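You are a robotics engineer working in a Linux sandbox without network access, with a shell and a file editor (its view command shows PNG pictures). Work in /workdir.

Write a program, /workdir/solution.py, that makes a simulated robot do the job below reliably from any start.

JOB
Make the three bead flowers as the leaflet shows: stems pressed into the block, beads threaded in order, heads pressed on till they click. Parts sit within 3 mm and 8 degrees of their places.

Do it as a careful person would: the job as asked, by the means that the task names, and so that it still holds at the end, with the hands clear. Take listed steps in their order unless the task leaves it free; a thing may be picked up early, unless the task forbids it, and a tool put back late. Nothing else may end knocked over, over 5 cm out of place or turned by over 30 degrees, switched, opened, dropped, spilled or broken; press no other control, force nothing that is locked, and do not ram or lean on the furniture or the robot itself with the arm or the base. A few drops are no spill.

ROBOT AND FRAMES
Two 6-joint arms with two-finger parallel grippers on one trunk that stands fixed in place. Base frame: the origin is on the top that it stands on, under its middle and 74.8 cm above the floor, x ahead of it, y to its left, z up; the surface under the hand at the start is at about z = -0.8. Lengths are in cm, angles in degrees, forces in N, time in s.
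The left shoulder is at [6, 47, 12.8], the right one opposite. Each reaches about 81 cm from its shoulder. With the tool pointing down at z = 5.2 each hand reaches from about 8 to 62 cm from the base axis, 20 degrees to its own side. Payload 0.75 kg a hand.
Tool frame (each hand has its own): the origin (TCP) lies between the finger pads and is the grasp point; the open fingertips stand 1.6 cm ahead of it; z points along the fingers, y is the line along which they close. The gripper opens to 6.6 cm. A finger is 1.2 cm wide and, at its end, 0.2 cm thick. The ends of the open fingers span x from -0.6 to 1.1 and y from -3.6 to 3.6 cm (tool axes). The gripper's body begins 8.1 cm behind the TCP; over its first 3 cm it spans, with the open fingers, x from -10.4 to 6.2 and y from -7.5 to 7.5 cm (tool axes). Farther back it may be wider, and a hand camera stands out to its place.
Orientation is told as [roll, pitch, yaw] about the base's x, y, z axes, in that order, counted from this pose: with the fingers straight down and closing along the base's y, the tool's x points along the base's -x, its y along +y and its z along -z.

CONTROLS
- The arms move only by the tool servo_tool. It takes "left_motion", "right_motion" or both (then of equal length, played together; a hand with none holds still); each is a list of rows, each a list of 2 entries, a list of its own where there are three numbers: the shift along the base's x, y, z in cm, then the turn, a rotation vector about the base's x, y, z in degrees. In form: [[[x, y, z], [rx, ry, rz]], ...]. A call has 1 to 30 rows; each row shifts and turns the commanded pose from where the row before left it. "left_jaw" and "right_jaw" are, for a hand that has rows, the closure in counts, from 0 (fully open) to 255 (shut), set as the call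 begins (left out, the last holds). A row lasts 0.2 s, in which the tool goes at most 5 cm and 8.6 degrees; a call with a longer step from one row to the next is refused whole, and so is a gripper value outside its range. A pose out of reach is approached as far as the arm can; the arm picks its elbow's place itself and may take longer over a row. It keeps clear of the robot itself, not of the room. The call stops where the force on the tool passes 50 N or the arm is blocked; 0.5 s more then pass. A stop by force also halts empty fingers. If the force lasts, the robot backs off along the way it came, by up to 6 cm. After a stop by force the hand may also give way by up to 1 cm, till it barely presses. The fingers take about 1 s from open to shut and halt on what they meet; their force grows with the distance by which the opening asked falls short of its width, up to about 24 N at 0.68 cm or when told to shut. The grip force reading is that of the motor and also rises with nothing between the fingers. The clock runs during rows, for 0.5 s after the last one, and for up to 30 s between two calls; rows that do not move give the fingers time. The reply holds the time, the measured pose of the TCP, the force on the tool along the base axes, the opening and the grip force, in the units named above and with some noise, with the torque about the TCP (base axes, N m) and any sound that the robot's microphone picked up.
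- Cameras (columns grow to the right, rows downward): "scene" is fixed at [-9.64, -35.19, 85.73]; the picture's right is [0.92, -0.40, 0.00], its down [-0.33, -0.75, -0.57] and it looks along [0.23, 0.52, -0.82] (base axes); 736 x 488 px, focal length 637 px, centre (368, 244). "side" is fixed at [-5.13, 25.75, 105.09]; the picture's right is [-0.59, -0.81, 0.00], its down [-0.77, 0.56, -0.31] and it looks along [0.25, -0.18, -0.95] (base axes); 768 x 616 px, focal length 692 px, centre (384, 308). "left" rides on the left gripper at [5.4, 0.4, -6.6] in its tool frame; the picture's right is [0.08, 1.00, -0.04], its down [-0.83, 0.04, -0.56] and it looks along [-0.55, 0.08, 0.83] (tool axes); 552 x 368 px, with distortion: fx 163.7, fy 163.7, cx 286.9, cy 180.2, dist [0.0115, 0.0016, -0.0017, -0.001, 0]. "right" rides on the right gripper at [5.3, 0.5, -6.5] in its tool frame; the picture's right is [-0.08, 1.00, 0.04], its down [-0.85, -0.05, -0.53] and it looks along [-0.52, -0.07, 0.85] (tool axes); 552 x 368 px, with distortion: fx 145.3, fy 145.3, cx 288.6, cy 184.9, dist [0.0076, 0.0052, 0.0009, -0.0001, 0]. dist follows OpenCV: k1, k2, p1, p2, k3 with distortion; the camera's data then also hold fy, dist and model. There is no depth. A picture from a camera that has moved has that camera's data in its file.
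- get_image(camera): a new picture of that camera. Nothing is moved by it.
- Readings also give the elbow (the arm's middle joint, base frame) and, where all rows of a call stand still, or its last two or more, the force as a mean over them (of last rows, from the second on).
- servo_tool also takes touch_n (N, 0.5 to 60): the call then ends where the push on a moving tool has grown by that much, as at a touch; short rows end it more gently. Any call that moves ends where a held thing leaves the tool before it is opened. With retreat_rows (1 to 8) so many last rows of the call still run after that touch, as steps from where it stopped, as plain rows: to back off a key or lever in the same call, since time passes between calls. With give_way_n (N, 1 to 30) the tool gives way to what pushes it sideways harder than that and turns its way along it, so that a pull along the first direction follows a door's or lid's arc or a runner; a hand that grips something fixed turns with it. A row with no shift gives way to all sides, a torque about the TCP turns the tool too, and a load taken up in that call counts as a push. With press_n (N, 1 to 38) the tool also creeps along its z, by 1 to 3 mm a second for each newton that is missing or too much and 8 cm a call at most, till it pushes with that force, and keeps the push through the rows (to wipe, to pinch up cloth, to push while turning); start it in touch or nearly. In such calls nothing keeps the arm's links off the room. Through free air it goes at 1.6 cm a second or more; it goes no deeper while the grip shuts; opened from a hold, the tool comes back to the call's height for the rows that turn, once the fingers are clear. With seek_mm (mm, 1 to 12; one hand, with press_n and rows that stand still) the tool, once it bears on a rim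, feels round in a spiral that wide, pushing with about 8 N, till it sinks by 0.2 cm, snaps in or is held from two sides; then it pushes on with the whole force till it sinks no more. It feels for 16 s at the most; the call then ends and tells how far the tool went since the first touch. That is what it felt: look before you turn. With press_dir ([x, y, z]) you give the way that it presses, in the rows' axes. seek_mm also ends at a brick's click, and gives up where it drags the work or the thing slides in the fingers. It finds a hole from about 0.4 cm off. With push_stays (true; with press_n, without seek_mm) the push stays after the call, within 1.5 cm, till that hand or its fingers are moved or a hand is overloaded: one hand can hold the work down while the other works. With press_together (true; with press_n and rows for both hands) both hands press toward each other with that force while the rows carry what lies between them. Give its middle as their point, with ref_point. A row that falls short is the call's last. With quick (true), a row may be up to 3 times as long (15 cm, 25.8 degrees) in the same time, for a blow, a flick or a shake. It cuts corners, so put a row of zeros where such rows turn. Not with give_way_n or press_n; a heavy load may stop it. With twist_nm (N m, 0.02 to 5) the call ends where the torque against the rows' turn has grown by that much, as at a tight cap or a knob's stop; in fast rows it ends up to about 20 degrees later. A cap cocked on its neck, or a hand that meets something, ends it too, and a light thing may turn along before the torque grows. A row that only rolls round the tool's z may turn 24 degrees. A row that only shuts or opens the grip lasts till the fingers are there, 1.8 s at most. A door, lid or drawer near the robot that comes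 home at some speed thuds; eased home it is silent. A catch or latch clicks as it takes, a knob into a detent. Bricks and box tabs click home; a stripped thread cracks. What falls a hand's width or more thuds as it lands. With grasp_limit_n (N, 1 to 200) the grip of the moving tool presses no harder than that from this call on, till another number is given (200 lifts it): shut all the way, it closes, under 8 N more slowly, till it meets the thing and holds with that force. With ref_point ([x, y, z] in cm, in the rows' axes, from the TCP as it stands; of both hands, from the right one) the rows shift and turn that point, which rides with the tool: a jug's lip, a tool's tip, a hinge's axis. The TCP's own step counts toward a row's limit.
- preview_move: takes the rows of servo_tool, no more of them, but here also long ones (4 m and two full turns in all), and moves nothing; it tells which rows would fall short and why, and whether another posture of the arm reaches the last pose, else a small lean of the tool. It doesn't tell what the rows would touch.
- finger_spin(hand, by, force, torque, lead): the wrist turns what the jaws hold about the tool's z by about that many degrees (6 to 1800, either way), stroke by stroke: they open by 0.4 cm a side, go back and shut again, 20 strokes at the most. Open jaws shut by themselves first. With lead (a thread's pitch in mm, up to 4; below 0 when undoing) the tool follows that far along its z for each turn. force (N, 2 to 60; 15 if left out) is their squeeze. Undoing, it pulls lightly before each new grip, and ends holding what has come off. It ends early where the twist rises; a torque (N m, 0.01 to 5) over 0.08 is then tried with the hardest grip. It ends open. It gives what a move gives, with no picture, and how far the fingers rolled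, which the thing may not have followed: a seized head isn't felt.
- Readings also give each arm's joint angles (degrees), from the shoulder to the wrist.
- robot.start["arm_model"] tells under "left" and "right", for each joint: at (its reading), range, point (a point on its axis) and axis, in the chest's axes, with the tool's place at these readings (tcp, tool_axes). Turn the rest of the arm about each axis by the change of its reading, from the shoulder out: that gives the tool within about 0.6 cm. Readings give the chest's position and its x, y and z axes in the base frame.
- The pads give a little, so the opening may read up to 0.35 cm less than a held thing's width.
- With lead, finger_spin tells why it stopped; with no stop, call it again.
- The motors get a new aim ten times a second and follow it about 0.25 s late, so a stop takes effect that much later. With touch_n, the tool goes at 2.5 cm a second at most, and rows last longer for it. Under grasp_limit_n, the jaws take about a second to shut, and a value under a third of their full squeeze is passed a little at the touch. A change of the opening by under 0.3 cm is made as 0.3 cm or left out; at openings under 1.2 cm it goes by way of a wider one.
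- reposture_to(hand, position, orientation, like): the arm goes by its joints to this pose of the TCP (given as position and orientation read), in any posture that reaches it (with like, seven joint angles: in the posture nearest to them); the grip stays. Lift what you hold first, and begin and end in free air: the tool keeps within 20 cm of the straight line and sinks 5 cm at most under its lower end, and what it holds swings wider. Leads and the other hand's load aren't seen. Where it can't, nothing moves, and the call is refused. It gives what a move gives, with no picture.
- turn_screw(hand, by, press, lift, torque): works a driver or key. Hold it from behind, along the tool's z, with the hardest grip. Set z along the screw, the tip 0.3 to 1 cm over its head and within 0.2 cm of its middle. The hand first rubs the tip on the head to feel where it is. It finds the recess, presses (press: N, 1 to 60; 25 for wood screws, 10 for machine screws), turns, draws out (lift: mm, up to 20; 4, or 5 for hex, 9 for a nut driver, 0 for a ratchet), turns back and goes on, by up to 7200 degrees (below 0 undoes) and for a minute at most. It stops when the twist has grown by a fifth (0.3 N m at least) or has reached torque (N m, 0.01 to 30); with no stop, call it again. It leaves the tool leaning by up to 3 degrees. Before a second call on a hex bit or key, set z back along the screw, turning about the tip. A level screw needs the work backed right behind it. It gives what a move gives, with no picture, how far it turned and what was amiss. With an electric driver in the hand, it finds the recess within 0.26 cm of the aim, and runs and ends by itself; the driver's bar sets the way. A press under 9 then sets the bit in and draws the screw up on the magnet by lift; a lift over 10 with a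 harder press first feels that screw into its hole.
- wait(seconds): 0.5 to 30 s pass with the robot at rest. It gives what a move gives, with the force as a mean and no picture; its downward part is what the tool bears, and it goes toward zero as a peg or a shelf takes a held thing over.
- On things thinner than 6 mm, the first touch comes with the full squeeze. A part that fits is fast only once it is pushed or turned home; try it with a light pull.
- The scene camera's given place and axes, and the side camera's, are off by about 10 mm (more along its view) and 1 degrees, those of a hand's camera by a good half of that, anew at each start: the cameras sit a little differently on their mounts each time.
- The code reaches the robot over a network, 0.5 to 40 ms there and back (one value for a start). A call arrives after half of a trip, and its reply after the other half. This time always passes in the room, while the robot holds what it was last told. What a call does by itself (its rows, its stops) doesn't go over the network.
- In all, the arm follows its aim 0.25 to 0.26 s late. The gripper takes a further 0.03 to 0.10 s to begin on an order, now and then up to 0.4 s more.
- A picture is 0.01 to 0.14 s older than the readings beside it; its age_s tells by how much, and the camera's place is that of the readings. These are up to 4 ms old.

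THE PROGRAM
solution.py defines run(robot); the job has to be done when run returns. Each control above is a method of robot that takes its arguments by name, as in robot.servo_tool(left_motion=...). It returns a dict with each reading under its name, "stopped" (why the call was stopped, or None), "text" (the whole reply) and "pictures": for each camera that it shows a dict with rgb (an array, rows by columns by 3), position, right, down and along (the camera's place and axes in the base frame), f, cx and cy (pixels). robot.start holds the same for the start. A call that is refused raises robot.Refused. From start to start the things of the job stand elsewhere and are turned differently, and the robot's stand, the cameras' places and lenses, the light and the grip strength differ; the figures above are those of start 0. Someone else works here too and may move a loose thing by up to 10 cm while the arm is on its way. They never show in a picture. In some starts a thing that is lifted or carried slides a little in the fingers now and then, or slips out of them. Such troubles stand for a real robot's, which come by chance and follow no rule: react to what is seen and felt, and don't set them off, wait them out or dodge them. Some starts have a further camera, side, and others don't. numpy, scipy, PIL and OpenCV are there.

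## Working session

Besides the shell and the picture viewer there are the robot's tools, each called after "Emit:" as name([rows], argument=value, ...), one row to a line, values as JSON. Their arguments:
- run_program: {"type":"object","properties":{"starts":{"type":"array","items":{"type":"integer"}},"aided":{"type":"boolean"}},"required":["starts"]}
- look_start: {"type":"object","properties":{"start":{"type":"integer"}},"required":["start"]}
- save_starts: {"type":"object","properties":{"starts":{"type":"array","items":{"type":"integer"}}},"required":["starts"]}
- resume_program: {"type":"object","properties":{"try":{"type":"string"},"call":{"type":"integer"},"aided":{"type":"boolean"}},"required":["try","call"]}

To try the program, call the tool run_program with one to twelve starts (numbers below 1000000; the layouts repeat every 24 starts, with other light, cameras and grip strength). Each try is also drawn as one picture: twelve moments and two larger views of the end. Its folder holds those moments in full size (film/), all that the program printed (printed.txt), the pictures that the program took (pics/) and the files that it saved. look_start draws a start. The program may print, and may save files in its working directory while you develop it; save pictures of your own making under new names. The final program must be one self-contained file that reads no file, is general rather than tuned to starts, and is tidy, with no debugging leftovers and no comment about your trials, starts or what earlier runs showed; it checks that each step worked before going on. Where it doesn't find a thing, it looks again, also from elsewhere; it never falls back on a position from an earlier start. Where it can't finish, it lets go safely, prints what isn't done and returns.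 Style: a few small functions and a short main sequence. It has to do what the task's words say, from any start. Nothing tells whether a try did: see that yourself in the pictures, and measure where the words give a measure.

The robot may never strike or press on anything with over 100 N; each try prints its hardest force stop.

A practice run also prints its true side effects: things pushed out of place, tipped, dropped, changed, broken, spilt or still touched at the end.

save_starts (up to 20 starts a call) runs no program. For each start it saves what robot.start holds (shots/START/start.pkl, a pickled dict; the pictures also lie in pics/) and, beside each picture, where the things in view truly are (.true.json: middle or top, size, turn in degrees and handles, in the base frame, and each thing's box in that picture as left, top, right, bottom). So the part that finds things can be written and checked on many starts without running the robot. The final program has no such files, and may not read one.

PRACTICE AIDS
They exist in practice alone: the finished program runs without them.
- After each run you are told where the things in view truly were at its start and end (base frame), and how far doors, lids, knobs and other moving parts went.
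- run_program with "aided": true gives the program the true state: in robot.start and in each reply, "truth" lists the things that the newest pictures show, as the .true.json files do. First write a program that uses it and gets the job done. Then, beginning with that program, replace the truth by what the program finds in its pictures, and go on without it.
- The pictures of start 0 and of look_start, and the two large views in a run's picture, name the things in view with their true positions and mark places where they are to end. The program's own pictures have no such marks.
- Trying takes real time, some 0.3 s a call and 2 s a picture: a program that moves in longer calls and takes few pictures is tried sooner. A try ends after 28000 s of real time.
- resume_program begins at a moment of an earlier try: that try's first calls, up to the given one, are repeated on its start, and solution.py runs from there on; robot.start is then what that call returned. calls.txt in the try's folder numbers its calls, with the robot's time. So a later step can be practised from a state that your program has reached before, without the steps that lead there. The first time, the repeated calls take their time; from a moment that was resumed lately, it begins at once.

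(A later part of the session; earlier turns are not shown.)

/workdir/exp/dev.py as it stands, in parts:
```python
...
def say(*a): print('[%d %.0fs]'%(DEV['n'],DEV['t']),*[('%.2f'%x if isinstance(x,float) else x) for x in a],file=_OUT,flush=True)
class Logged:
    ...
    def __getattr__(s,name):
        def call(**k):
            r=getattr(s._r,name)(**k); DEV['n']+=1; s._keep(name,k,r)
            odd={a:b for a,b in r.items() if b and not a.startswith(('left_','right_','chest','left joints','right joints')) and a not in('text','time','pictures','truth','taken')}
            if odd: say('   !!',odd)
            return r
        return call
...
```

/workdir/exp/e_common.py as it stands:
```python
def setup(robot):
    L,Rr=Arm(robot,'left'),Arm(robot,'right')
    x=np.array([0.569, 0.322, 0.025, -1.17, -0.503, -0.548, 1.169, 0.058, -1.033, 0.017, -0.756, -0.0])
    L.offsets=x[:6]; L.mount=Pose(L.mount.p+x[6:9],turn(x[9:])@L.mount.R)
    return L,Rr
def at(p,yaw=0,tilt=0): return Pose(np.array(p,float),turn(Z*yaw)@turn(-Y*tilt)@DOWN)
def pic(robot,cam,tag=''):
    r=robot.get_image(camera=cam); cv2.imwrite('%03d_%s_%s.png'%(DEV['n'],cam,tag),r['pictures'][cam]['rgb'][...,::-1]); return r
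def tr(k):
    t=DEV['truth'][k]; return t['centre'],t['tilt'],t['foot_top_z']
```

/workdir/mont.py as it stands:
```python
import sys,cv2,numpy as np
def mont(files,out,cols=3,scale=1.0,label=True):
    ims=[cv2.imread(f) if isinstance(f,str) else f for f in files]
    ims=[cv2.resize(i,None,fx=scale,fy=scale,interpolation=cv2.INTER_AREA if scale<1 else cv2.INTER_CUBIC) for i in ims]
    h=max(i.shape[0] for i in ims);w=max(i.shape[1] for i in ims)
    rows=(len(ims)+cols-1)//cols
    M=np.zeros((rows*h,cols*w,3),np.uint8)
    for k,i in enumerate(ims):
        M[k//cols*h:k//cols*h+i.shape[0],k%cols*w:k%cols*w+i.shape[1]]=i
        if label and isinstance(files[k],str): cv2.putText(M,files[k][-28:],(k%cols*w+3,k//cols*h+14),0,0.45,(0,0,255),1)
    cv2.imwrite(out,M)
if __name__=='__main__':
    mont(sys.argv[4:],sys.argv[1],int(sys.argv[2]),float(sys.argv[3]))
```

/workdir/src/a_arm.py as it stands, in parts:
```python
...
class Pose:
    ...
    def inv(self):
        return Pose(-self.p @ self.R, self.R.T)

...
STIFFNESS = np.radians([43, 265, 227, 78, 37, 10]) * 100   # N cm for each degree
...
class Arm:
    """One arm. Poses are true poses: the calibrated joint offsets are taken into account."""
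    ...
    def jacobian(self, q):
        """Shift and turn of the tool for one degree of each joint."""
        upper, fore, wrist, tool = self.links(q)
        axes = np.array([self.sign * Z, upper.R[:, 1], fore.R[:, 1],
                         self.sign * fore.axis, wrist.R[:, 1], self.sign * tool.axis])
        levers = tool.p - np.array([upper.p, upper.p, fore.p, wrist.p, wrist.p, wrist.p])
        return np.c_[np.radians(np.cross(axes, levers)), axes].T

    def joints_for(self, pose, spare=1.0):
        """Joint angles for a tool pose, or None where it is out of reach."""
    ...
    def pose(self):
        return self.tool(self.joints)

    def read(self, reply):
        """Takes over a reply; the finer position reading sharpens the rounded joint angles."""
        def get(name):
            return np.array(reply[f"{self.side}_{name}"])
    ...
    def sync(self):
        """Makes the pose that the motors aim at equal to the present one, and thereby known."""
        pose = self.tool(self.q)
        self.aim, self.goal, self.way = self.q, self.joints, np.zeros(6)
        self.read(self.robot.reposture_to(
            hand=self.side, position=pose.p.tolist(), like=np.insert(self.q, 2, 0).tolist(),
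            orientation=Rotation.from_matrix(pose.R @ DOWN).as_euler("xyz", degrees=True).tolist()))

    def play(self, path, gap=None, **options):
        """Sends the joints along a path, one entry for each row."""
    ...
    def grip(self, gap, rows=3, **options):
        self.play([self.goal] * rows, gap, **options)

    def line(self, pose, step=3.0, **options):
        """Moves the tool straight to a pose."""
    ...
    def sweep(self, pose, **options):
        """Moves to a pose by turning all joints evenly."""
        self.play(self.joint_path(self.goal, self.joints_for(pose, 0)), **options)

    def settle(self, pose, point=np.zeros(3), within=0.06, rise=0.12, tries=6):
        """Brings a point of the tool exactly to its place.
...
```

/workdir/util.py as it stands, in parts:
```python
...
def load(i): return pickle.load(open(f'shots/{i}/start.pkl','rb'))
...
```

View /workdir/runs/008_start2/film.png

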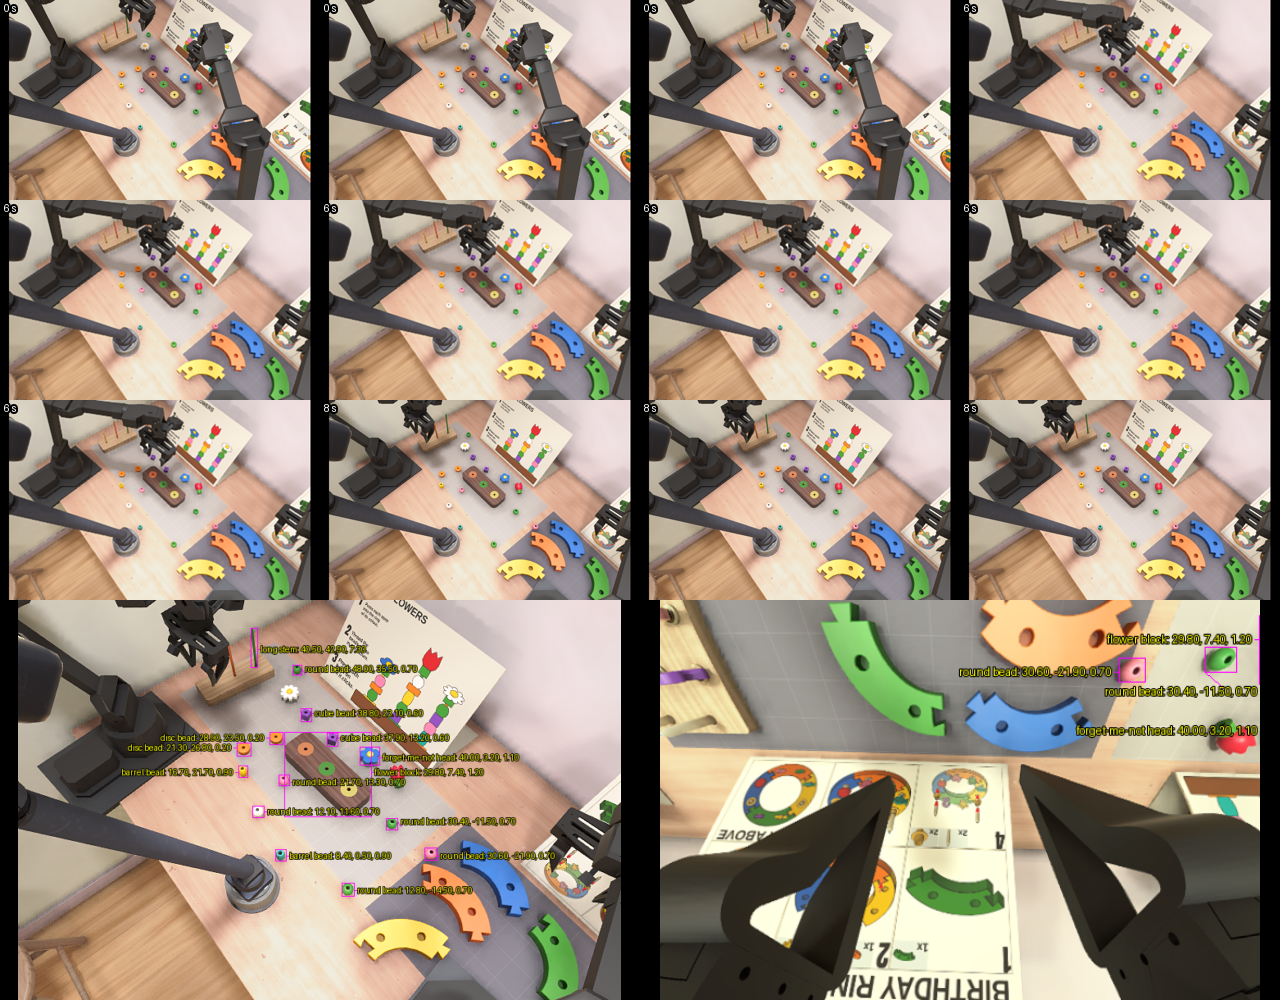

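```bash
cd /workdir
python3 - <<'E'
s=open('exp/dev.py').read()
s=s.replace("            if odd: say('   !!',odd)\n","            odd=[f'{a}: {b}' for a,b in odd.items() if a!='stops so far']+[l for l in r.get('text','').split('\\n') if l and ':' not in l]\n            if odd: say('   !!',odd)\n")
open('exp/dev.py','w').write(s)
E
cat src/a_arm.py exp/e_common.py - exp/dev.py > solution.py <<'E'
def run(robot):
    L,Rr=setup(robot)
    q=L.q; L.sync(); Rr.sync()
    L.lead=-np.array([0,.9,.25,0,.15,0])
    Rr.sweep(at([32,-42,24])); say(Rr.joints-Rr.goal,Rr.way)
    for p in ([30,40,22],):
        L.sweep(at(p)); say(L.joints-L.goal,L.way,L.joints)
    s=np.array([28.1,45.75,9.6])
    g=at(s-[0,0,1.2],-15)
    L.sweep(g+5*Z,gap=3)
    L.line(g+Z); L.settle(g,within=0,tries=4)
    L.grip(0)
    for dz in (.5,1,2,3): L.line(g+dz*Z,.3); say(L.pose.p-g.p,L.joints-L.goal,L.force,tr(13),tr(15))
    L.line(g+11*Z)
    foot=np.array([0,0,8.2])
    ring=np.array([29.24,0.25,2.81])
    h=at(ring+8.2*Z,-50)
    L.sweep(h+8*Z)
    L.line(h+1.5*Z,2); L.settle(h+.6*Z,foot,within=0,tries=4); pic(robot,'left','ring'); say(tr(13),L.pose([0,0,3.5]),L.pose(foot))
    import pickle; pickle.dump((L.aim,L.goal,L.way,L.lead),open('arm.pkl','wb'))
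E
```

```text
(no output)
```

Emit:
run_program(starts=[2], aided=true)

```text
start 2: the program ran to its end; ended at 34 s after 25 calls; force stops 0; side effects: fl short is still touched; picture: runs/009_start2/film.png
truly, at the start (base frame, cm): flower block middle [29.8, 7.4, 1.2], turned 86.0 degrees; round bead middle [48.0, 35.5, 0.7], turned 52.0 degrees; disc bead middle [28.9, 23.5, 0.2], turned -7.0 degrees; round bead middle [30.6, -21.9, 0.7], turned 121.0 degrees; cube bead middle [38.8, 23.1, 0.6], turned 108.0 degrees; round bead middle [30.4, -11.5, 0.7], turned -14.0 degrees; barrel bead middle [16.7, 21.7, 0.9], turned -62.0 degrees; disc bead middle [21.3, 26.8, 0.2], turned 8.0 degrees; round bead middle [12.1, 11.6, 0.7], turned -12.0 degrees; barrel bead middle [8.4, 0.5, 0.9], turned -136.0 degrees; round bead middle [21.7, 13.3, 0.7], turned 90.0 degrees; cube bead middle [37.9, 13.2, 0.6], turned -154.0 degrees; round bead middle [12.8, -14.5, 0.7], turned 177.0 degrees; short stem middle [28.1, 45.8, 4.9], turned 124.0 degrees; forget-me-not head middle [40.0, 3.2, 1.1], turned 86.0 degrees; long stem middle [40.5, 42.9, 7.3], turned -103.0 degrees
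truly, at the end (base frame, cm): flower block middle [29.8, 7.4, 1.2], turned 86.0 degrees; round bead middle [48.0, 35.5, 0.7], turned 52.0 degrees; disc bead middle [28.9, 23.5, 0.2], turned -7.0 degrees; round bead middle [30.6, -21.9, 0.7], turned 121.0 degrees; cube bead middle [38.8, 23.1, 0.6], turned 108.0 degrees; round bead middle [30.4, -11.5, 0.7], turned -14.0 degrees; barrel bead middle [16.7, 21.7, 0.9], turned -62.0 degrees; disc bead middle [21.3, 26.8, 0.2], turned 8.0 degrees; round bead middle [12.1, 11.6, 0.7], turned -12.0 degrees; barrel bead middle [8.4, 0.5, 0.9], turned -136.0 degrees; round bead middle [21.7, 13.3, 0.7], turned 90.0 degrees; cube bead middle [37.9, 13.2, 0.6], turned -154.0 degrees; round bead middle [12.8, -14.5, 0.7], turned 177.0 degrees; short stem middle [29.3, 0.1, 8.1], turned 86.0 degrees; forget-me-not head middle [40.0, 3.2, 1.1], turned 86.0 degrees; long stem middle [40.4, 42.9, 7.3], turned -103.0 degrees
```

```bash
cd /workdir && cat runs/009*/out.txt; ls runs/009*; tail -3 runs/009*/calls.txt | cut -c1-200
```

```text
[3 4s] [-0.09  0.77  0.12 -0.02  0.06  0.28] [-1. -1.  1. -1. -1. -1.]
[4 6s] [ 0.31 -0.47 -0.04 -0.13 -0.14  0.61] [-1. -1.  1.  1. -1. -1.] [ 16.61 -21.06 112.44  -0.13  87.97  16.91]
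[7 10s]      miss [-0.03 -0.07 -0.09] [-0.42 -0.34  0.08  0.29 -0.13 -0.09] [-0.   -0.9  -0.25 -0.   -0.15 -0.  ]
[8 11s]      miss [-0.01 -0.15 -0.  ] [-0.21  0.06 -0.06 -0.25  0.09 -0.1 ] [ 0.42 -0.56 -0.33 -0.29 -0.02  0.09]
[9 12s]      miss [ 0.03 -0.07 -0.01] [-0.24 -0.12  0.08  0.07 -0.   -0.1 ] [ 0.42 -0.56 -0.33  0.07 -0.03  0.09]
[10 14s]      miss [ 0.03  0.05 -0.05] [-0.24 -0.27  0.13  0.47 -0.07 -0.2 ] [ 0.42 -0.56 -0.31  0.24 -0.13  0.09]
[11 15s]      miss [ 0.03 -0.    0.01] [-0.2  -0.03  0.05  0.24  0.   -0.22] [ 0.42 -0.56 -0.24  0.13 -0.32  0.09]
[13 17s] [-0.16  0.02  0.42] [-0.19 -0.11  0.27  0.19  0.02 -0.19] [-0.2  1.2 -3.3] ([28.0, 45.7, 5.5], 1, [0.8, 10.2]) ([40.4, 42.9, 7.3], 2, [0.2, 14.4])
[14 18s] [-0.1   0.03  0.93] [-0.2  -0.07  0.21  0.19 -0.04 -0.18] [ 0.5  1.6 -3.3] ([28.1, 45.7, 6.0], 0, [1.3, 10.7]) ([40.4, 42.9, 7.3], 2, [0.2, 14.4])
[15 20s] [-0.14  0.03  1.84] [-0.19 -0.07  0.4   0.16 -0.24 -0.2 ] [ 0.4  0.3 -3.1] ([28.0, 45.7, 6.9], 0, [2.2, 11.6]) ([40.4, 42.9, 7.3], 2, [0.2, 14.4])
[16 21s] [-0.16  0.04  2.88] [-0.23 -0.48  0.63  0.17 -0.49 -0.2 ] [ 0.7 -0.4 -3. ] ([28.0, 45.7, 7.9], 1, [3.2, 12.6]) ([40.4, 42.9, 7.3], 2, [0.2, 14.4])
[20 28s]      miss [0.99 0.35 0.57] [ 0.81  0.69 -0.1   0.62  0.12 -0.02] [ 0.42 -0.56 -0.24  0.13 -0.32  0.09]
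[21 30s]      miss [0.01 0.03 0.13] [ 0.23  0.1   0.07 -0.37 -0.15 -0.03] [-0.39 -1.25 -0.14 -0.5  -0.43  0.11]
[22 31s]      miss [ 0.01 -0.02  0.31] [ 0.15  0.1   0.42 -0.27 -0.45 -0.03] [-0.39 -1.25 -0.31 -0.53 -0.22  0.11]
[23 32s]      miss [-0.11 -0.05 -0.03] [ 0.12  0.1  -0.23 -0.47  0.22 -0.03] [-0.39 -1.25 -0.73 -0.53  0.21  0.11]
[24 34s]      miss [ 0.07 -0.03  0.04] [ 0.09  0.09 -0.08 -0.06  0.17 -0.01] [-0.39 -1.25 -0.68 -0.36  0.16  0.11]
[25 34s]    !! ['taken']
[25 34s] ([29.3, 0.1, 8.1], 2, [3.4, 12.8]) [29.17  0.26  8.07] [29.17  0.28  3.37]
[25 34s] real time 34.46 cpu 0.50
025_left_ring.png
arm.pkl
calls.txt
film
film.png
log.pkl
out.txt
pics
printed.txt
solution.py
23 32.4 s servo_tool
24 33.8 s servo_tool
25 33.8 s get_image
```

```bash
cd /workdir && sed -i "s/if l and ':' not in l\]/if l and ':' not in l and l!='taken']/" exp/dev.py && cat >> exp/e_common.py <<'E'
def restore(L,run):
    import pickle,glob; L.aim,L.goal,L.way,L.lead=pickle.load(open(glob.glob(f'/workdir/runs/{run}*/arm.pkl')[0],'rb'))
def keep(L):
    import pickle; pickle.dump((L.aim,L.goal,L.way,L.lead),open('arm.pkl','wb'))
E
cat src/a_arm.py exp/e_common.py - exp/dev.py > solution.py <<'E'
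def run(robot):
    try: L,Rr=setup(robot)
    except Exception:
        say(list(robot.start.keys())); raise
    restore(L,'009')
    foot=np.array([0,0,8.2])
    ring=np.array([29.24,0.25,2.81])
    h=at(ring+8.2*Z,-50)
    L.line(h+.3*Z)
    say(tr(13),L.pose(foot),L.pose.axis)
    try: L.play([L.goal]*3,press_n=12,seek_mm=5)
    except Failed as e: say(e)
    say(DEV['last']['text']); say(tr(13),L.pose(foot),L.pose.axis); pic(robot,'left','seek')
    keep(L)
E
```

```text
(no output)
```

Emit:
resume_program(try="009_start2", call=25, aided=true)

```text
start 2: the program crashed; ended at 34 s after 0 calls; force stops 0; side effects: fl short is still touched; picture: runs/010_start2/film.png
truly, at the start (base frame, cm): flower block middle [29.8, 7.4, 1.2], turned 86.0 degrees; round bead middle [48.0, 35.5, 0.7], turned 52.0 degrees; disc bead middle [28.9, 23.5, 0.2], turned -7.0 degrees; round bead middle [30.6, -21.9, 0.7], turned 121.0 degrees; cube bead middle [38.8, 23.1, 0.6], turned 108.0 degrees; round bead middle [30.4, -11.5, 0.7], turned -14.0 degrees; barrel bead middle [16.7, 21.7, 0.9], turned -62.0 degrees; disc bead middle [21.3, 26.8, 0.2], turned 8.0 degrees; round bead middle [12.1, 11.6, 0.7], turned -12.0 degrees; barrel bead middle [8.4, 0.5, 0.9], turned -136.0 degrees; round bead middle [21.7, 13.3, 0.7], turned 90.0 degrees; cube bead middle [37.9, 13.2, 0.6], turned -154.0 degrees; round bead middle [12.8, -14.5, 0.7], turned 177.0 degrees; short stem middle [28.1, 45.8, 4.9], turned 124.0 degrees; forget-me-not head middle [40.0, 3.2, 1.1], turned 86.0 degrees; long stem middle [40.5, 42.9, 7.3], turned -103.0 degrees
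truly, at the end (base frame, cm): flower block middle [29.8, 7.4, 1.2], turned 86.0 degrees; round bead middle [48.0, 35.5, 0.7], turned 52.0 degrees; disc bead middle [28.9, 23.5, 0.2], turned -7.0 degrees; round bead middle [30.6, -21.9, 0.7], turned 121.0 degrees; cube bead middle [38.8, 23.1, 0.6], turned 108.0 degrees; round bead middle [30.4, -11.5, 0.7], turned -14.0 degrees; barrel bead middle [16.7, 21.7, 0.9], turned -62.0 degrees; disc bead middle [21.3, 26.8, 0.2], turned 8.0 degrees; round bead middle [12.1, 11.6, 0.7], turned -12.0 degrees; barrel bead middle [8.4, 0.5, 0.9], turned -136.0 degrees; round bead middle [21.7, 13.3, 0.7], turned 90.0 degrees; cube bead middle [37.9, 13.2, 0.6], turned -154.0 degrees; round bead middle [12.8, -14.5, 0.7], turned 177.0 degrees; short stem middle [29.3, 0.1, 8.1], turned 86.0 degrees; forget-me-not head middle [40.0, 3.2, 1.1], turned 86.0 degrees; long stem middle [40.4, 42.9, 7.3], turned -103.0 degrees
Traceback (most recent call last):
  File "solution.py", line 297, in run
    try: _run(Logged(robot))
         ~~~~^^^^^^^^^^^^^^^
  File "solution.py", line 260, in run
    try: L,Rr=setup(robot)
              ~~~~~^^^^^^^
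  File "solution.py", line 246, in setup
    L,Rr=Arm(robot,'left'),Arm(robot,'right')
                           ~~~^^^^^^^^^^^^^^^
  File "solution.py", line 116, in __init__
    self.mount = self.pose.inv * camera_pose(robot.start["pictures"][side])
                                             ~~~~~~~~~~~~~~~~~~~~~~~^^^^^^
KeyError: 'right'
```

```bash
cd /workdir && cat runs/010*/out.txt; ls runs/010*; tail -3 runs/010*/calls.txt | cut -c1-200
```

```text
[0 34s] ['stopped', 'text', 'time', 'left_position', 'left_orientation', 'left_ft_force', 'left_wrist_torque', 'left_finger_gap', 'left_grasp_force', 'left_joint angles', 'left_elbow', 'right_position', 'right_orientation', 'right_ft_force', 'right_wrist_torque', 'right_finger_gap', 'right_grasp_force', 'right_joint angles', 'right_elbow', 'chest position', 'chest axes', 'taken', 'truth', 'pictures', 'arm_model']
[0 34s] Traceback (most recent call last):
  File "solution.py", line 297, in run
    try: _run(Logged(robot))
         ~~~~^^^^^^^^^^^^^^^
  File "solution.py", line 260, in run
    try: L,Rr=setup(robot)
              ~~~~~^^^^^^^
  File "solution.py", line 246, in setup
    L,Rr=Arm(robot,'left'),Arm(robot,'right')
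                           ~~~^^^^^^^^^^^^^^^
  File "solution.py", line 116, in __init__
    self.mount = self.pose.inv * camera_pose(robot.start["pictures"][side])
                                             ~~~~~~~~~~~~~~~~~~~~~~~^^^^^^
KeyError: 'right'

[0 34s] real time 0.02 cpu 0.39
calls.txt
film
film.png
log.pkl
out.txt
pics
printed.txt
solution.py
23 32.4 s servo_tool
24 33.8 s servo_tool
25 33.8 s get_image
```

```bash
cd /workdir && python3 - <<'E'
s=open('exp/e_common.py').read()
s=s.replace("    L,Rr=Arm(robot,'left'),Arm(robot,'right')\n","    import pickle; now=robot.start; robot.start=pickle.load(open('/workdir/shots/2/start.pkl','rb'))\n    L,Rr=Arm(robot,'left'),Arm(robot,'right'); L.read(now); Rr.read(now); Rr.aim=Rr.q; Rr.goal=Rr.q\n")
open('exp/e_common.py','w').write(s)
E
cat > exp/x.py <<'E'
def run(robot):
    L,Rr=setup(robot)
    restore(L,'009')
    foot=np.array([0,0,8.2])
    ring=np.array([29.24,0.25,2.81])
    h=at(ring+8.2*Z,-50)
    L.line(h+.3*Z)
    say(tr(13),L.pose(foot),L.pose.axis)
    try: L.play([L.goal]*3,press_n=12,seek_mm=5)
    except Failed as e: say(e)
    say(DEV['last']['text']); say(tr(13),L.pose(foot),L.pose.axis); pic(robot,'left','seek')
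    keep(L)
E
cat > mkx.sh <<'E'
cat src/a_arm.py exp/e_common.py exp/x.py exp/dev.py > solution.py
E
sh mkx.sh
```

```text
(no output)
```

Emit:
resume_program(try="009_start2", call=25, aided=true)

```text
start 2: the program ran to its end; ended at 54 s after 3 calls; force stops 0; side effects: fl short is still touched; picture: runs/011_start2/film.png
truly, at the start (base frame, cm): flower block middle [29.8, 7.4, 1.2], turned 86.0 degrees; round bead middle [48.0, 35.5, 0.7], turned 52.0 degrees; disc bead middle [28.9, 23.5, 0.2], turned -7.0 degrees; round bead middle [30.6, -21.9, 0.7], turned 121.0 degrees; cube bead middle [38.8, 23.1, 0.6], turned 108.0 degrees; round bead middle [30.4, -11.5, 0.7], turned -14.0 degrees; barrel bead middle [16.7, 21.7, 0.9], turned -62.0 degrees; disc bead middle [21.3, 26.8, 0.2], turned 8.0 degrees; round bead middle [12.1, 11.6, 0.7], turned -12.0 degrees; barrel bead middle [8.4, 0.5, 0.9], turned -136.0 degrees; round bead middle [21.7, 13.3, 0.7], turned 90.0 degrees; cube bead middle [37.9, 13.2, 0.6], turned -154.0 degrees; round bead middle [12.8, -14.5, 0.7], turned 177.0 degrees; short stem middle [28.1, 45.8, 4.9], turned 124.0 degrees; forget-me-not head middle [40.0, 3.2, 1.1], turned 86.0 degrees; long stem middle [40.5, 42.9, 7.3], turned -103.0 degrees
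truly, at the end (base frame, cm): flower block middle [29.5, 7.1, 1.2], turned 88.0 degrees; round bead middle [48.0, 35.5, 0.7], turned 52.0 degrees; disc bead middle [28.9, 23.5, 0.2], turned -7.0 degrees; round bead middle [30.6, -21.9, 0.7], turned 121.0 degrees; cube bead middle [38.8, 23.1, 0.6], turned 108.0 degrees; round bead middle [30.4, -11.5, 0.7], turned -14.0 degrees; barrel bead middle [16.7, 21.7, 0.9], turned -62.0 degrees; disc bead middle [21.3, 26.8, 0.2], turned 8.0 degrees; round bead middle [12.1, 11.6, 0.7], turned -12.0 degrees; barrel bead middle [8.4, 0.5, 0.9], turned -136.0 degrees; round bead middle [21.7, 13.3, 0.7], turned 90.0 degrees; cube bead middle [37.9, 13.2, 0.6], turned -154.0 degrees; round bead middle [12.8, -14.5, 0.7], turned 177.0 degrees; short stem middle [29.5, -0.2, 5.4], turned 89.0 degrees; forget-me-not head middle [40.0, 3.2, 1.1], turned 86.0 degrees; long stem middle [40.4, 42.9, 7.3], turned -103.0 degrees
```

```bash
cd /workdir && cat runs/011*/out.txt; ls runs/011*; tail -3 runs/011*/calls.txt | cut -c1-200
```

```text
[1 35s] ([29.3, 0.1, 7.9], 2, [3.2, 12.6]) [29.17  0.28  3.11] [ 0.  0. -1.]
[2 54s]    !! ['the left tool went since the first touch: [0.24, -0.3, -0.19]']
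[2 54s] time: 53.5
left_position: [29.47, 0.08, 8.98]
left_orientation: [-1.3, -0.3, -49.6]
left_ft_force: [-5.6, 4.7, 9.6]
left_mean force: [-0.68, -0.97, 8.88]
left_wrist_torque: [0.11, 0.13, -0.08]
left_finger_gap: 0.51
left_grasp_force: 32.7
left_joint angles: [63.0, 36.4, 0.0, 62.1, 1.3, 80.9, 13.1]
left_elbow: [16.31, 26.9, 33.41]
right_position: [32.03, -42.06, 23.52]
right_orientation: [-0.2, 1.0, -0.3]
right_ft_force: [3.3, 1.7, 1.3]
right_mean force: [3.59, 1.44, 1.88]
right_wrist_torque: [0.01, 0.04, -0.07]
right_finger_gap: 6.59
right_grasp_force: 0.1
right_joint angles: [10.7, -17.1, 0.0, 106.6, 0.0, 91.5, 11.0]
right_elbow: [2.9, -47.57, 43.2]
left joints allow a turn about the tool's z of: [180.0, -160.0]
the left tool went since the first touch: [0.24, -0.3, -0.19]
chest position: [0.0, 0.02, 12.79]
chest axes: [[1.0, 0.0, 0.0001], [0.0, 1.0, 0.0], [-0.0001, 0.0, 1.0]]
[2 54s] ([29.5, -0.2, 5.4], 3, [0.7, 10.1]) [29.46 -0.2   0.47] [ 0.   -0.01 -1.  ]
[3 54s] real time 41.72 cpu 0.39
003_left_seek.png
arm.pkl
calls.txt
film
film.png
log.pkl
out.txt
pics
printed.txt
solution.py
26 34.6 s servo_tool
27 53.5 s servo_tool
28 53.5 s get_image
```

```bash
cd /workdir && cat > exp/x.py <<'E'
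def push(L,pose,f,rows=2):
    q=L.joints_for(pose,0); q=q+np.degrees(L.jacobian(q)[:3].T@(-f*Z))/STIFFNESS
    L.play(list(np.linspace(L.goal,q,rows+1)[1:]))
def run(robot):
    L,Rr=setup(robot)
    restore(L,'009')
    foot=np.array([0,0,8.2])
    ring=np.array([29.24,0.25,2.81])
    h=at(ring+8.2*Z,-50)
    rep=lambda t,k=13:say(t,L.pose(foot)-ring,L.pose.axis,tr(k),L.force,tr(0)[0],L.gap)
    for dz in (.1,-.4,-.9,-1.4,-1.8,-2.1):
        L.line(h+dz*Z,.3); rep(dz)
    for f in (3,6,9,12,16,20,25,30,35):
        push(L,h+(L.pose(foot)-ring)*Z,f); rep(f)
    push(L,h+(L.pose(foot)-ring)*Z,0,4); rep(0)
    L.grip(3); rep('open'); L.line(h+6*Z); pic(robot,'left','done'); rep('up')
    top=np.array(tr(13)[0][:2]+[tr(13)[2][1]])
    g=at([21.7,13.3,1.6],-50); L.sweep(g+14*Z,gap=4.2); L.line(g+Z); L.settle(g,tries=1);  L.grip(0,grasp_limit_n=12); say(L.gap,tr(10))
    L.line(g+14*Z); c=L.pose.inv(tr(10)[0]); say(L.gap,tr(10),c)
    mouth=c+[0,0,1.1]
    h=at([0,0,0],-50); h=h+(top-h(mouth))
    L.line(h+1.5*Z); L.settle(h+.5*Z,mouth,tries=3); pic(robot,'left','over'); say(tr(10),tr(13))
    keep(L)
E
sh mkx.sh
```

```text
(no output)
```

Emit:
resume_program(try="009_start2", call=25, aided=true)

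```text
start 2: the program ran to its end; ended at 69 s after 31 calls; force stops 0; side effects: fl medium bead1 is still touched; picture: runs/012_start2/film.png
truly, at the start (base frame, cm): flower block middle [29.8, 7.4, 1.2], turned 86.0 degrees; round bead middle [48.0, 35.5, 0.7], turned 52.0 degrees; disc bead middle [28.9, 23.5, 0.2], turned -7.0 degrees; round bead middle [30.6, -21.9, 0.7], turned 121.0 degrees; cube bead middle [38.8, 23.1, 0.6], turned 108.0 degrees; round bead middle [30.4, -11.5, 0.7], turned -14.0 degrees; barrel bead middle [16.7, 21.7, 0.9], turned -62.0 degrees; disc bead middle [21.3, 26.8, 0.2], turned 8.0 degrees; round bead middle [12.1, 11.6, 0.7], turned -12.0 degrees; barrel bead middle [8.4, 0.5, 0.9], turned -136.0 degrees; round bead middle [21.7, 13.3, 0.7], turned 90.0 degrees; cube bead middle [37.9, 13.2, 0.6], turned -154.0 degrees; round bead middle [12.8, -14.5, 0.7], turned 177.0 degrees; short stem middle [28.1, 45.8, 4.9], turned 124.0 degrees; forget-me-not head middle [40.0, 3.2, 1.1], turned 86.0 degrees; long stem middle [40.5, 42.9, 7.3], turned -103.0 degrees
truly, at the end (base frame, cm): flower block middle [29.8, 7.4, 1.2], turned 86.0 degrees; round bead middle [48.0, 35.5, 0.7], turned 52.0 degrees; disc bead middle [28.9, 23.5, 0.2], turned -7.0 degrees; round bead middle [30.6, -21.9, 0.7], turned 121.0 degrees; cube bead middle [38.8, 23.1, 0.6], turned 108.0 degrees; round bead middle [30.4, -11.5, 0.7], turned -14.0 degrees; barrel bead middle [16.7, 21.7, 0.9], turned -62.0 degrees; disc bead middle [21.3, 26.8, 0.2], turned 8.0 degrees; round bead middle [12.1, 11.6, 0.7], turned -12.0 degrees; barrel bead middle [8.4, 0.5, 0.9], turned -136.0 degrees; round bead middle [29.3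, 0.3, 11.7], turned 91.0 degrees; cube bead middle [37.9, 13.2, 0.6], turned -154.0 degrees; round bead middle [12.8, -14.5, 0.7], turned 177.0 degrees; short stem middle [29.3, 0.2, 5.3], turned 86.0 degrees; forget-me-not head middle [40.0, 3.2, 1.1], turned 86.0 degrees; long stem middle [40.4, 42.9, 7.3], turned -103.0 degrees
```

```bash
cd /workdir && cat runs/012*/out.txt; ls runs/012*; tail -3 runs/012*/calls.txt | cut -c1-200
```

```text
[1 35s] 0.10 [-0.07  0.06  0.12] [ 0.  0. -1.] ([29.2, 0.1, 7.7], 2, [3.0, 12.4]) [ 0.9 -3.2  2.2] [29.8, 7.4, 1.2] 0.51
[2 36s] -0.40 [-0.07  0.02 -0.28] [ 0.  0. -1.] ([29.3, 0.1, 7.3], 2, [2.6, 12.0]) [ 0.6 -2.6  1.3] [29.8, 7.4, 1.2] 0.47
[3 37s] -0.90 [-0.03 -0.01 -0.65] [ 0. -0. -1.] ([29.3, 0.1, 6.9], 2, [2.2, 11.6]) [ 0.4 -1.8  1.1] [29.8, 7.4, 1.2] 0.47
[4 38s] -1.40 [ 0.04 -0.03 -1.06] [ 0.01 -0.   -1.  ] ([29.4, 0.1, 6.5], 2, [1.8, 11.2]) [-0.4 -1.3  2.9] [29.8, 7.4, 1.2] 0.47
[5 39s] -1.80 [ 0.03 -0.01 -1.42] [ 0.01 -0.   -1.  ] ([29.4, 0.1, 6.1], 2, [1.4, 10.9]) [-0.1 -1.3  1.6] [29.8, 7.4, 1.2] 0.47
[6 40s] -2.10 [ 0.03 -0.02 -1.72] [ 0.01 -0.   -1.  ] ([29.3, 0.1, 5.9], 2, [1.1, 10.6]) [-0.2 -1.   2.5] [29.8, 7.4, 1.2] 0.47
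[7 40s] 3 [-0.01  0.07 -1.83] [ 0.01  0.   -1.  ] ([29.3, 0.2, 5.7], 2, [1.0, 10.5]) [-3.3  6.  -0.7] [29.8, 7.5, 1.2] 0.47
[8 42s] 6 [-0.04  0.15 -2.14] [ 0.    0.01 -1.  ] ([29.3, 0.2, 5.4], 2, [0.7, 10.1]) [-0.8  0.9  4. ] [29.8, 7.5, 1.2] 0.51
[9 42s] 9 [-0.03  0.09 -2.15] [ 0.  0. -1.] ([29.3, 0.1, 5.4], 2, [0.7, 10.1]) [-0.4 -0.6 12.1] [29.8, 7.5, 1.2] 0.47
[10 43s] 12 [-0.02  0.1  -2.15] [ 0.  0. -1.] ([29.3, 0.2, 5.4], 2, [0.7, 10.1]) [-0.4 -0.3 13.3] [29.8, 7.5, 1.2] 0.47
[11 44s] 16 [-0.01  0.1  -2.16] [ 0.  0. -1.] ([29.3, 0.1, 5.4], 2, [0.7, 10.1]) [ 2.  -3.9 18.6] [29.8, 7.5, 1.2] 0.51
[12 45s] 20 [-0.02  0.11 -2.16] [ 0.  0. -1.] ([29.3, 0.2, 5.4], 2, [0.7, 10.1]) [-0.5  0.8 18.9] [29.8, 7.5, 1.2] 0.47
[13 46s] 25 [-0.02  0.1  -2.17] [ 0.  0. -1.] ([29.3, 0.2, 5.4], 2, [0.7, 10.1]) [-0.5  1.7 23.3] [29.8, 7.5, 1.2] 0.47
[14 47s]    !! ['heard: snap']
[14 47s] 30 [-0.03  0.07 -2.29] [ 0.  0. -1.] ([29.3, 0.1, 5.3], 1, [0.6, 10.0]) [ 0.6 -5.  30.6] [29.8, 7.5, 1.2] 0.51
[15 48s] 35 [-0.04  0.07 -2.3 ] [ 0.  0. -1.] ([29.3, 0.1, 5.3], 1, [0.6, 10.0]) [-0.1 -2.6 33.1] [29.8, 7.5, 1.2] 0.51
[16 49s] 0 [ 0.03  0.03 -2.17] [ 0.01  0.   -1.  ] ([29.3, 0.1, 5.4], 1, [0.7, 10.1]) [-2.3  5.1 -4.4] [29.8, 7.4, 1.3] 0.51
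[17 51s] open [ 0.1  -0.03 -2.05] [ 0.01 -0.   -1.  ] ([29.3, 0.2, 5.3], 0, [0.6, 10.0]) [-0.5  1.8 -2.2] [29.8, 7.4, 1.2] 3.00
[19 52s] up [0.09 0.15 5.83] [ 0.01  0.01 -1.  ] ([29.3, 0.2, 5.3], 0, [0.6, 10.0]) [-3.5  6.8 -2.2] [29.8, 7.4, 1.2] 3.00
[22 56s]      miss [-0.24  0.17 -0.44] [-0.23 -0.41 -0.41  0.01  0.26  0.03] [-0.39 -1.25 -0.68 -0.36  0.16  0.11]
[23 58s]      miss [-0.16 -0.11  0.01] [-0.14 -0.04  0.09 -0.35 -0.06  0.13] [-0.16 -0.84 -0.27 -0.37 -0.1   0.08]
[24 60s] 2.42 ([21.7, 13.4, 0.7], 0, [-0.4, 1.7])
[25 62s] 2.42 ([21.6, 13.6, 14.4], 0, [13.3, 15.5]) [ 0.16 -0.09  0.88]
[27 65s]      miss [-0.15 -0.16  0.26] [-0.21 -0.03  0.55 -0.05 -0.38  0.09] [-0.16 -0.84 -0.27 -0.37 -0.1   0.08]
[28 66s]      miss [-0.33 -0.12 -0.04] [-0.26  0.02 -0.12 -0.3   0.02  0.07] [ 0.05 -0.81 -0.82 -0.32  0.27 -0.01]
[29 68s]      miss [-0.07 -0.04  0.07] [-0.23 -0.    0.14  0.33 -0.13  0.08] [ 0.05 -0.81 -0.76  0.32  0.29 -0.01]
[30 69s]      miss [ 0.04  0.01 -0.13] [-0.25  0.12 -0.45  0.71  0.5   0.07] [ 0.05 -0.81 -0.85  0.48  0.38 -0.01]
[31 69s] ([29.3, 0.3, 11.7], 1, [10.6, 12.8]) ([29.3, 0.2, 5.3], 0, [0.6, 10.0])
[31 69s] real time 49.02 cpu 0.53
019_left_done.png
031_left_over.png
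arm.pkl
calls.txt
film
film.png
log.pkl
out.txt
pics
printed.txt
solution.py
54 67.5 s servo_tool
55 68.8 s servo_tool
56 68.8 s get_image
```

```bash
cd /workdir
cat > exp/x.py <<'E'
def push(L,pose,f,rows=2):
    q=L.joints_for(pose,0); q=q+np.degrees(L.jacobian(q)[:3].T@(-f*Z))/STIFFNESS
    L.play(list(np.linspace(L.goal,q,rows+1)[1:]))
def run(robot):
    L,Rr=setup(robot)
    restore(L,'012')
    top=np.array([29.3,0.2,10.0])
    mouth=np.array([0.1,-0.09,0.88+1.1])
    h0=at([0,0,0],-50); h0=h0+(top-h0(mouth))
    rep=lambda t,k=10:say(t,L.pose(mouth)-top,L.pose.axis,tr(k),L.force,tr(13)[:2],tr(0)[0],L.gap)
    for off in (.5,.38,.26,.14,0):
        h=h0+off*X
        L.settle(h+.4*Z,mouth,tries=2)
        for dz in (-.1,-.5,-.9):
            L.line(h+dz*Z,.3); rep((off,dz))
        if L.pose(mouth)[2]<top[2]-.5: break
    pic(robot,'left','in')
    for dz in (-2,-3,-4):
        L.line(h+dz*Z,.5); rep(dz)
    pic(robot,'left','thr'); L.grip(3.6); rep('open'); L.line(h+3*Z); pic(robot,'left','done'); rep('up')
    g=at([40,3.2,2.6],-50); L.sweep(g+14*Z,gap=6.6); L.line(g+5*Z); pic(robot,'left','head'); L.line(g+Z); L.settle(g,tries=1); pic(robot,'left','head'); L.grip(0,grasp_limit_n=200); say(L.gap,tr(14))
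    L.line(g+14*Z); pic(robot,'left','held'); c=L.pose.inv(tr(14)[0]); say(L.gap,tr(14),c)
    L.sweep(at([26,8,27],-20))
    Rr.sweep(at([23,0,19],70,70)); pic(robot,'right','under')
    Rr.sweep(at([32,-42,24]))
    mouth=c+[0,0,1.5]
    h=at([0,0,0],-50); h=h+(top-h(mouth))
    L.sweep(h+4*Z)
    L.line(h+1.2*Z); L.settle(h+.4*Z,mouth,tries=3); pic(robot,'left','over'); rep('over',14)
    keep(L)
E
sh mkx.sh
```

```text
(no output)
```

Emit:
resume_program(try="012_start2", call=56, aided=true)

```text
start 2: the program crashed; ended at 83 s after 14 calls; force stops 0; side effects: none; picture: runs/013_start2/film.png
truly, at the start (base frame, cm): flower block middle [29.8, 7.4, 1.2], turned 86.0 degrees; round bead middle [48.0, 35.5, 0.7], turned 52.0 degrees; disc bead middle [28.9, 23.5, 0.2], turned -7.0 degrees; round bead middle [30.6, -21.9, 0.7], turned 121.0 degrees; cube bead middle [38.8, 23.1, 0.6], turned 108.0 degrees; round bead middle [30.4, -11.5, 0.7], turned -14.0 degrees; barrel bead middle [16.7, 21.7, 0.9], turned -62.0 degrees; disc bead middle [21.3, 26.8, 0.2], turned 8.0 degrees; round bead middle [12.1, 11.6, 0.7], turned -12.0 degrees; barrel bead middle [8.4, 0.5, 0.9], turned -136.0 degrees; round bead middle [21.7, 13.3, 0.7], turned 90.0 degrees; cube bead middle [37.9, 13.2, 0.6], turned -154.0 degrees; round bead middle [12.8, -14.5, 0.7], turned 177.0 degrees; short stem middle [28.1, 45.8, 4.9], turned 124.0 degrees; forget-me-not head middle [40.0, 3.2, 1.1], turned 86.0 degrees; long stem middle [40.5, 42.9, 7.3], turned -103.0 degrees
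truly, at the end (base frame, cm): flower block middle [29.7, 7.5, 1.2], turned 85.0 degrees; round bead middle [48.0, 35.5, 0.7], turned 52.0 degrees; disc bead middle [28.9, 23.5, 0.2], turned -7.0 degrees; round bead middle [30.6, -21.9, 0.7], turned 121.0 degrees; cube bead middle [38.8, 23.1, 0.6], turned 108.0 degrees; round bead middle [30.4, -11.5, 0.7], turned -14.0 degrees; barrel bead middle [16.7, 21.7, 0.9], turned -62.0 degrees; disc bead middle [21.3, 26.8, 0.2], turned 8.0 degrees; round bead middle [12.1, 11.6, 0.7], turned -12.0 degrees; barrel bead middle [8.4, 0.5, 0.9], turned -136.0 degrees; round bead middle [30.4, 5.2, 4.0], turned -12.0 degrees; cube bead middle [37.9, 13.2, 0.6], turned -154.0 degrees; round bead middle [12.8, -14.5, 0.7], turned 177.0 degrees; short stem middle [29.0, 0.3, 5.3], turned 85.0 degrees; forget-me-not head middle [40.0, 3.2, 1.1], turned 86.0 degrees; long stem middle [40.4, 42.9, 7.3], turned -103.0 degrees
Traceback (most recent call last):
  File "solution.py", line 314, in run
    try: _run(Logged(robot))
         ~~~~^^^^^^^^^^^^^^^
  File "solution.py", line 280, in run
    g=at([40,3.2,2.6],-50); L.sweep(g+14*Z,gap=6.6); L.line(g+5*Z); pic(robot,'left','head'); L.line(g+Z); L.settle(g,tries=1); pic(robot,'left','head'); L.grip(0,grasp_limit_n=200); say(L.gap,tr(14))
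                            ~~~~~~~^^^^^^^^^^^^^^^^
  File "solution.py", line 215, in sweep
    self.play(self.joint_path(self.goal, self.joints_for(pose, 0)), **options)
              ~~~~~~~~~~~~~~~^^^^^^^^^^^^^^^^^^^^^^^^^^^^^^^^^^^^^
  File "solution.py", line 209, in joint_path
    poses = [self.tool(q) for q in np.linspace(start, end, 9)]
                                   ~~~~~~~~~~~^^^^^^^^^^^^^^^
TypeError: unsupported operand type(s) for -: 'NoneType' and 'float'
```

```bash
cd /workdir && cat runs/013*/out.txt; tail -1 runs/013*/calls.txt | cut -c1-200; python3 mont.py tmp/m.png 3 1 runs/012*/031*.png runs/013*/0*.png
```

```text
[1 70s]      miss [0.18 0.01 0.21] [-0.01  0.04  0.34  0.44 -0.17  0.27] [ 0.05 -0.81 -0.85  0.48  0.38 -0.01]
[2 72s]      miss [-0.01  0.09 -0.15] [-0.01  0.05 -0.37  0.11  0.16 -0.17] [ 0.07 -0.86 -1.19  0.03  0.55 -0.28]
[3 73s]      miss [ 0.01  0.03 -0.18] [-0.01  0.06 -0.44  0.09  0.4  -0.16] [ 0.07 -0.86 -1.   -0.03  0.49 -0.28]
[4 74s] (0.5, -0.1) [ 0.5  -0.02  0.11] [-0. -0. -1.] ([29.8, 0.3, 11.2], 0, [10.1, 12.3]) [ 0.1 -0.9  1. ] ([29.3, 0.2, 5.3], 0) [29.8, 7.4, 1.2] 2.42
[5 75s] (0.5, -0.5) [ 0.58 -0.12 -0.13] [ 0.   -0.01 -1.  ] ([29.9, 0.2, 11.0], 8, [9.8, 12.3]) [ 2.6 -4.4  7.9] ([29.3, 0.2, 5.3], 0) [29.8, 7.4, 1.2] 2.46
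[6 76s] (0.5, -0.9) [ 0.69 -0.06 -0.53] [ 0.   -0.01 -1.  ] ([30.0, 0.2, 10.9], 22, [9.3, 12.4]) [ 2.4 -3.7  7.6] ([29.3, 0.2, 5.3], 0) [29.8, 7.4, 1.2] 2.38
[8 77s] -2 [ 0.79 -0.13 -1.55] [ 0.01 -0.01 -1.  ] ([30.3, 0.0, 10.1], 69, [8.0, 12.1]) [ 1.6 -4.4  4.6] ([29.2, 0.3, 5.3], 1) [29.8, 7.5, 1.2] 2.26
[9 78s] -3 [ 0.75  0.07 -2.9 ] [ 0. -0. -1.] ([30.4, 0.0, 8.8], 90, [7.1, 10.5]) [ 0.9 -3.2  3.8] ([29.0, 0.3, 5.3], 1) [29.7, 7.5, 1.2] 2.26
[10 80s] -4 [ 0.76  0.04 -3.73] [ 0.   -0.01 -1.  ] ([30.4, 0.0, 8.0], 90, [6.2, 9.7]) [ 1.2 -1.9  2.6] ([29.0, 0.3, 5.3], 1) [29.7, 7.5, 1.2] 2.22
[12 82s] open [ 0.75  0.04 -3.73] [ 0.   -0.01 -1.  ] ([30.4, 5.2, 4.0], 104, [2.2, 5.9]) [ 0.2  0.3 -0.6] ([29.0, 0.3, 5.3], 0) [29.7, 7.5, 1.2] 3.63
[14 83s] up [0.69 0.22 2.36] [-0.01  0.01 -1.  ] ([30.4, 5.2, 4.0], 104, [2.2, 5.9]) [-2.1  4.8 -1.4] ([29.0, 0.3, 5.3], 0) [29.7, 7.5, 1.2] 3.63
[14 83s] Traceback (most recent call last):
  File "solution.py", line 314, in run
    try: _run(Logged(robot))
         ~~~~^^^^^^^^^^^^^^^
  File "solution.py", line 280, in run
    g=at([40,3.2,2.6],-50); L.sweep(g+14*Z,gap=6.6); L.line(g+5*Z); pic(robot,'left','head'); L.line(g+Z); L.settle(g,tries=1); pic(robot,'left','head'); L.grip(0,grasp_limit_n=200); say(L.gap,tr(14))
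                            ~~~~~~~^^^^^^^^^^^^^^^^
  File "solution.py", line 215, in sweep
    self.play(self.joint_path(self.goal, self.joints_for(pose, 0)), **options)
              ~~~~~~~~~~~~~~~^^^^^^^^^^^^^^^^^^^^^^^^^^^^^^^^^^^^^
  File "solution.py", line 209, in joint_path
    poses = [self.tool(q) for q in np.linspace(start, end, 9)]
                                   ~~~~~~~~~~~^^^^^^^^^^^^^^^
    delta = np.subtract(stop, start, dtype=type(dt))
TypeError: unsupported operand type(s) for -: 'NoneType' and 'float'

[14 83s] real time 24.88 cpu 0.46
70 82.6 s get_image
```

View /workdir/tmp/m.png

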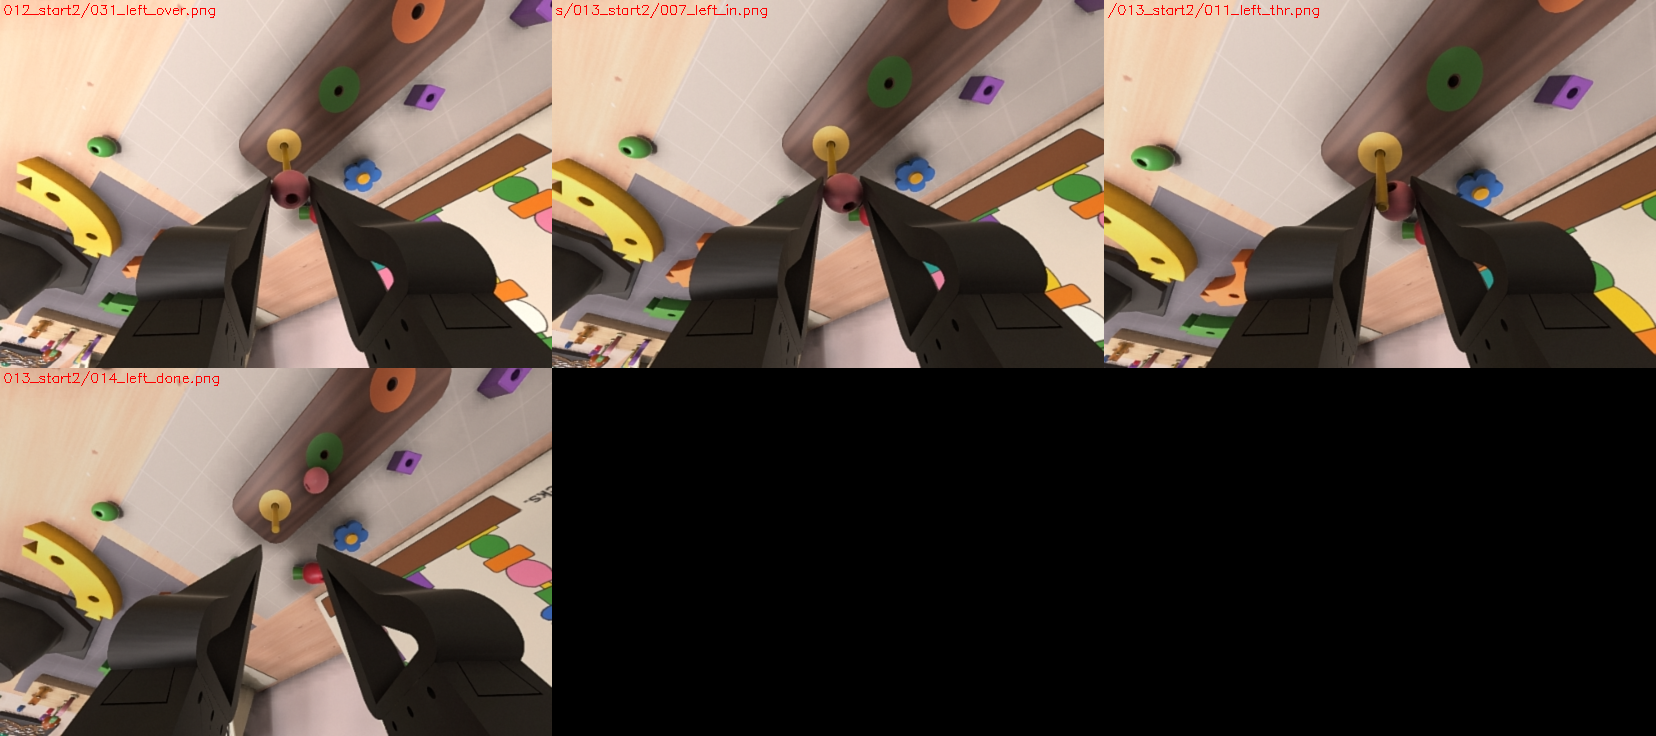

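```bash
cd /workdir && cat > exp/x.py <<'E'
def run(robot):
    L,Rr=setup(robot)
    restore(L,'012')
    top=np.array([29.3,0.2,10.0])
    mouth=np.array([0.1,-0.09,0.88+1.1])
    h0=at([0,0,0],-50); h0=h0+(top-h0(mouth))+-.1*Y
    rep=lambda t,k=10:say(t,L.pose(mouth)-top+.1*Y,tr(k),L.force,tr(13)[:2],tr(0)[0],L.gap)
    L.grip(0,grasp_limit_n=200)
    for off in (0*X,.12*X,-.12*X,.12*Y,-.12*Y,.22*X,-.22*X,.22*Y,-.22*Y,.32*X,-.32*X,.32*Y,-.32*Y):
        h=h0+off
        L.settle(h+.4*Z,mouth,tries=2)
        for dz in (-.1,-.4,-.8):
            L.line(h+dz*Z,.3); rep((off,dz))
            if tr(10)[1]>6: break
        L.line(h+.8*Z,.5)
E
sh mkx.sh
```

```text
(no output)
```

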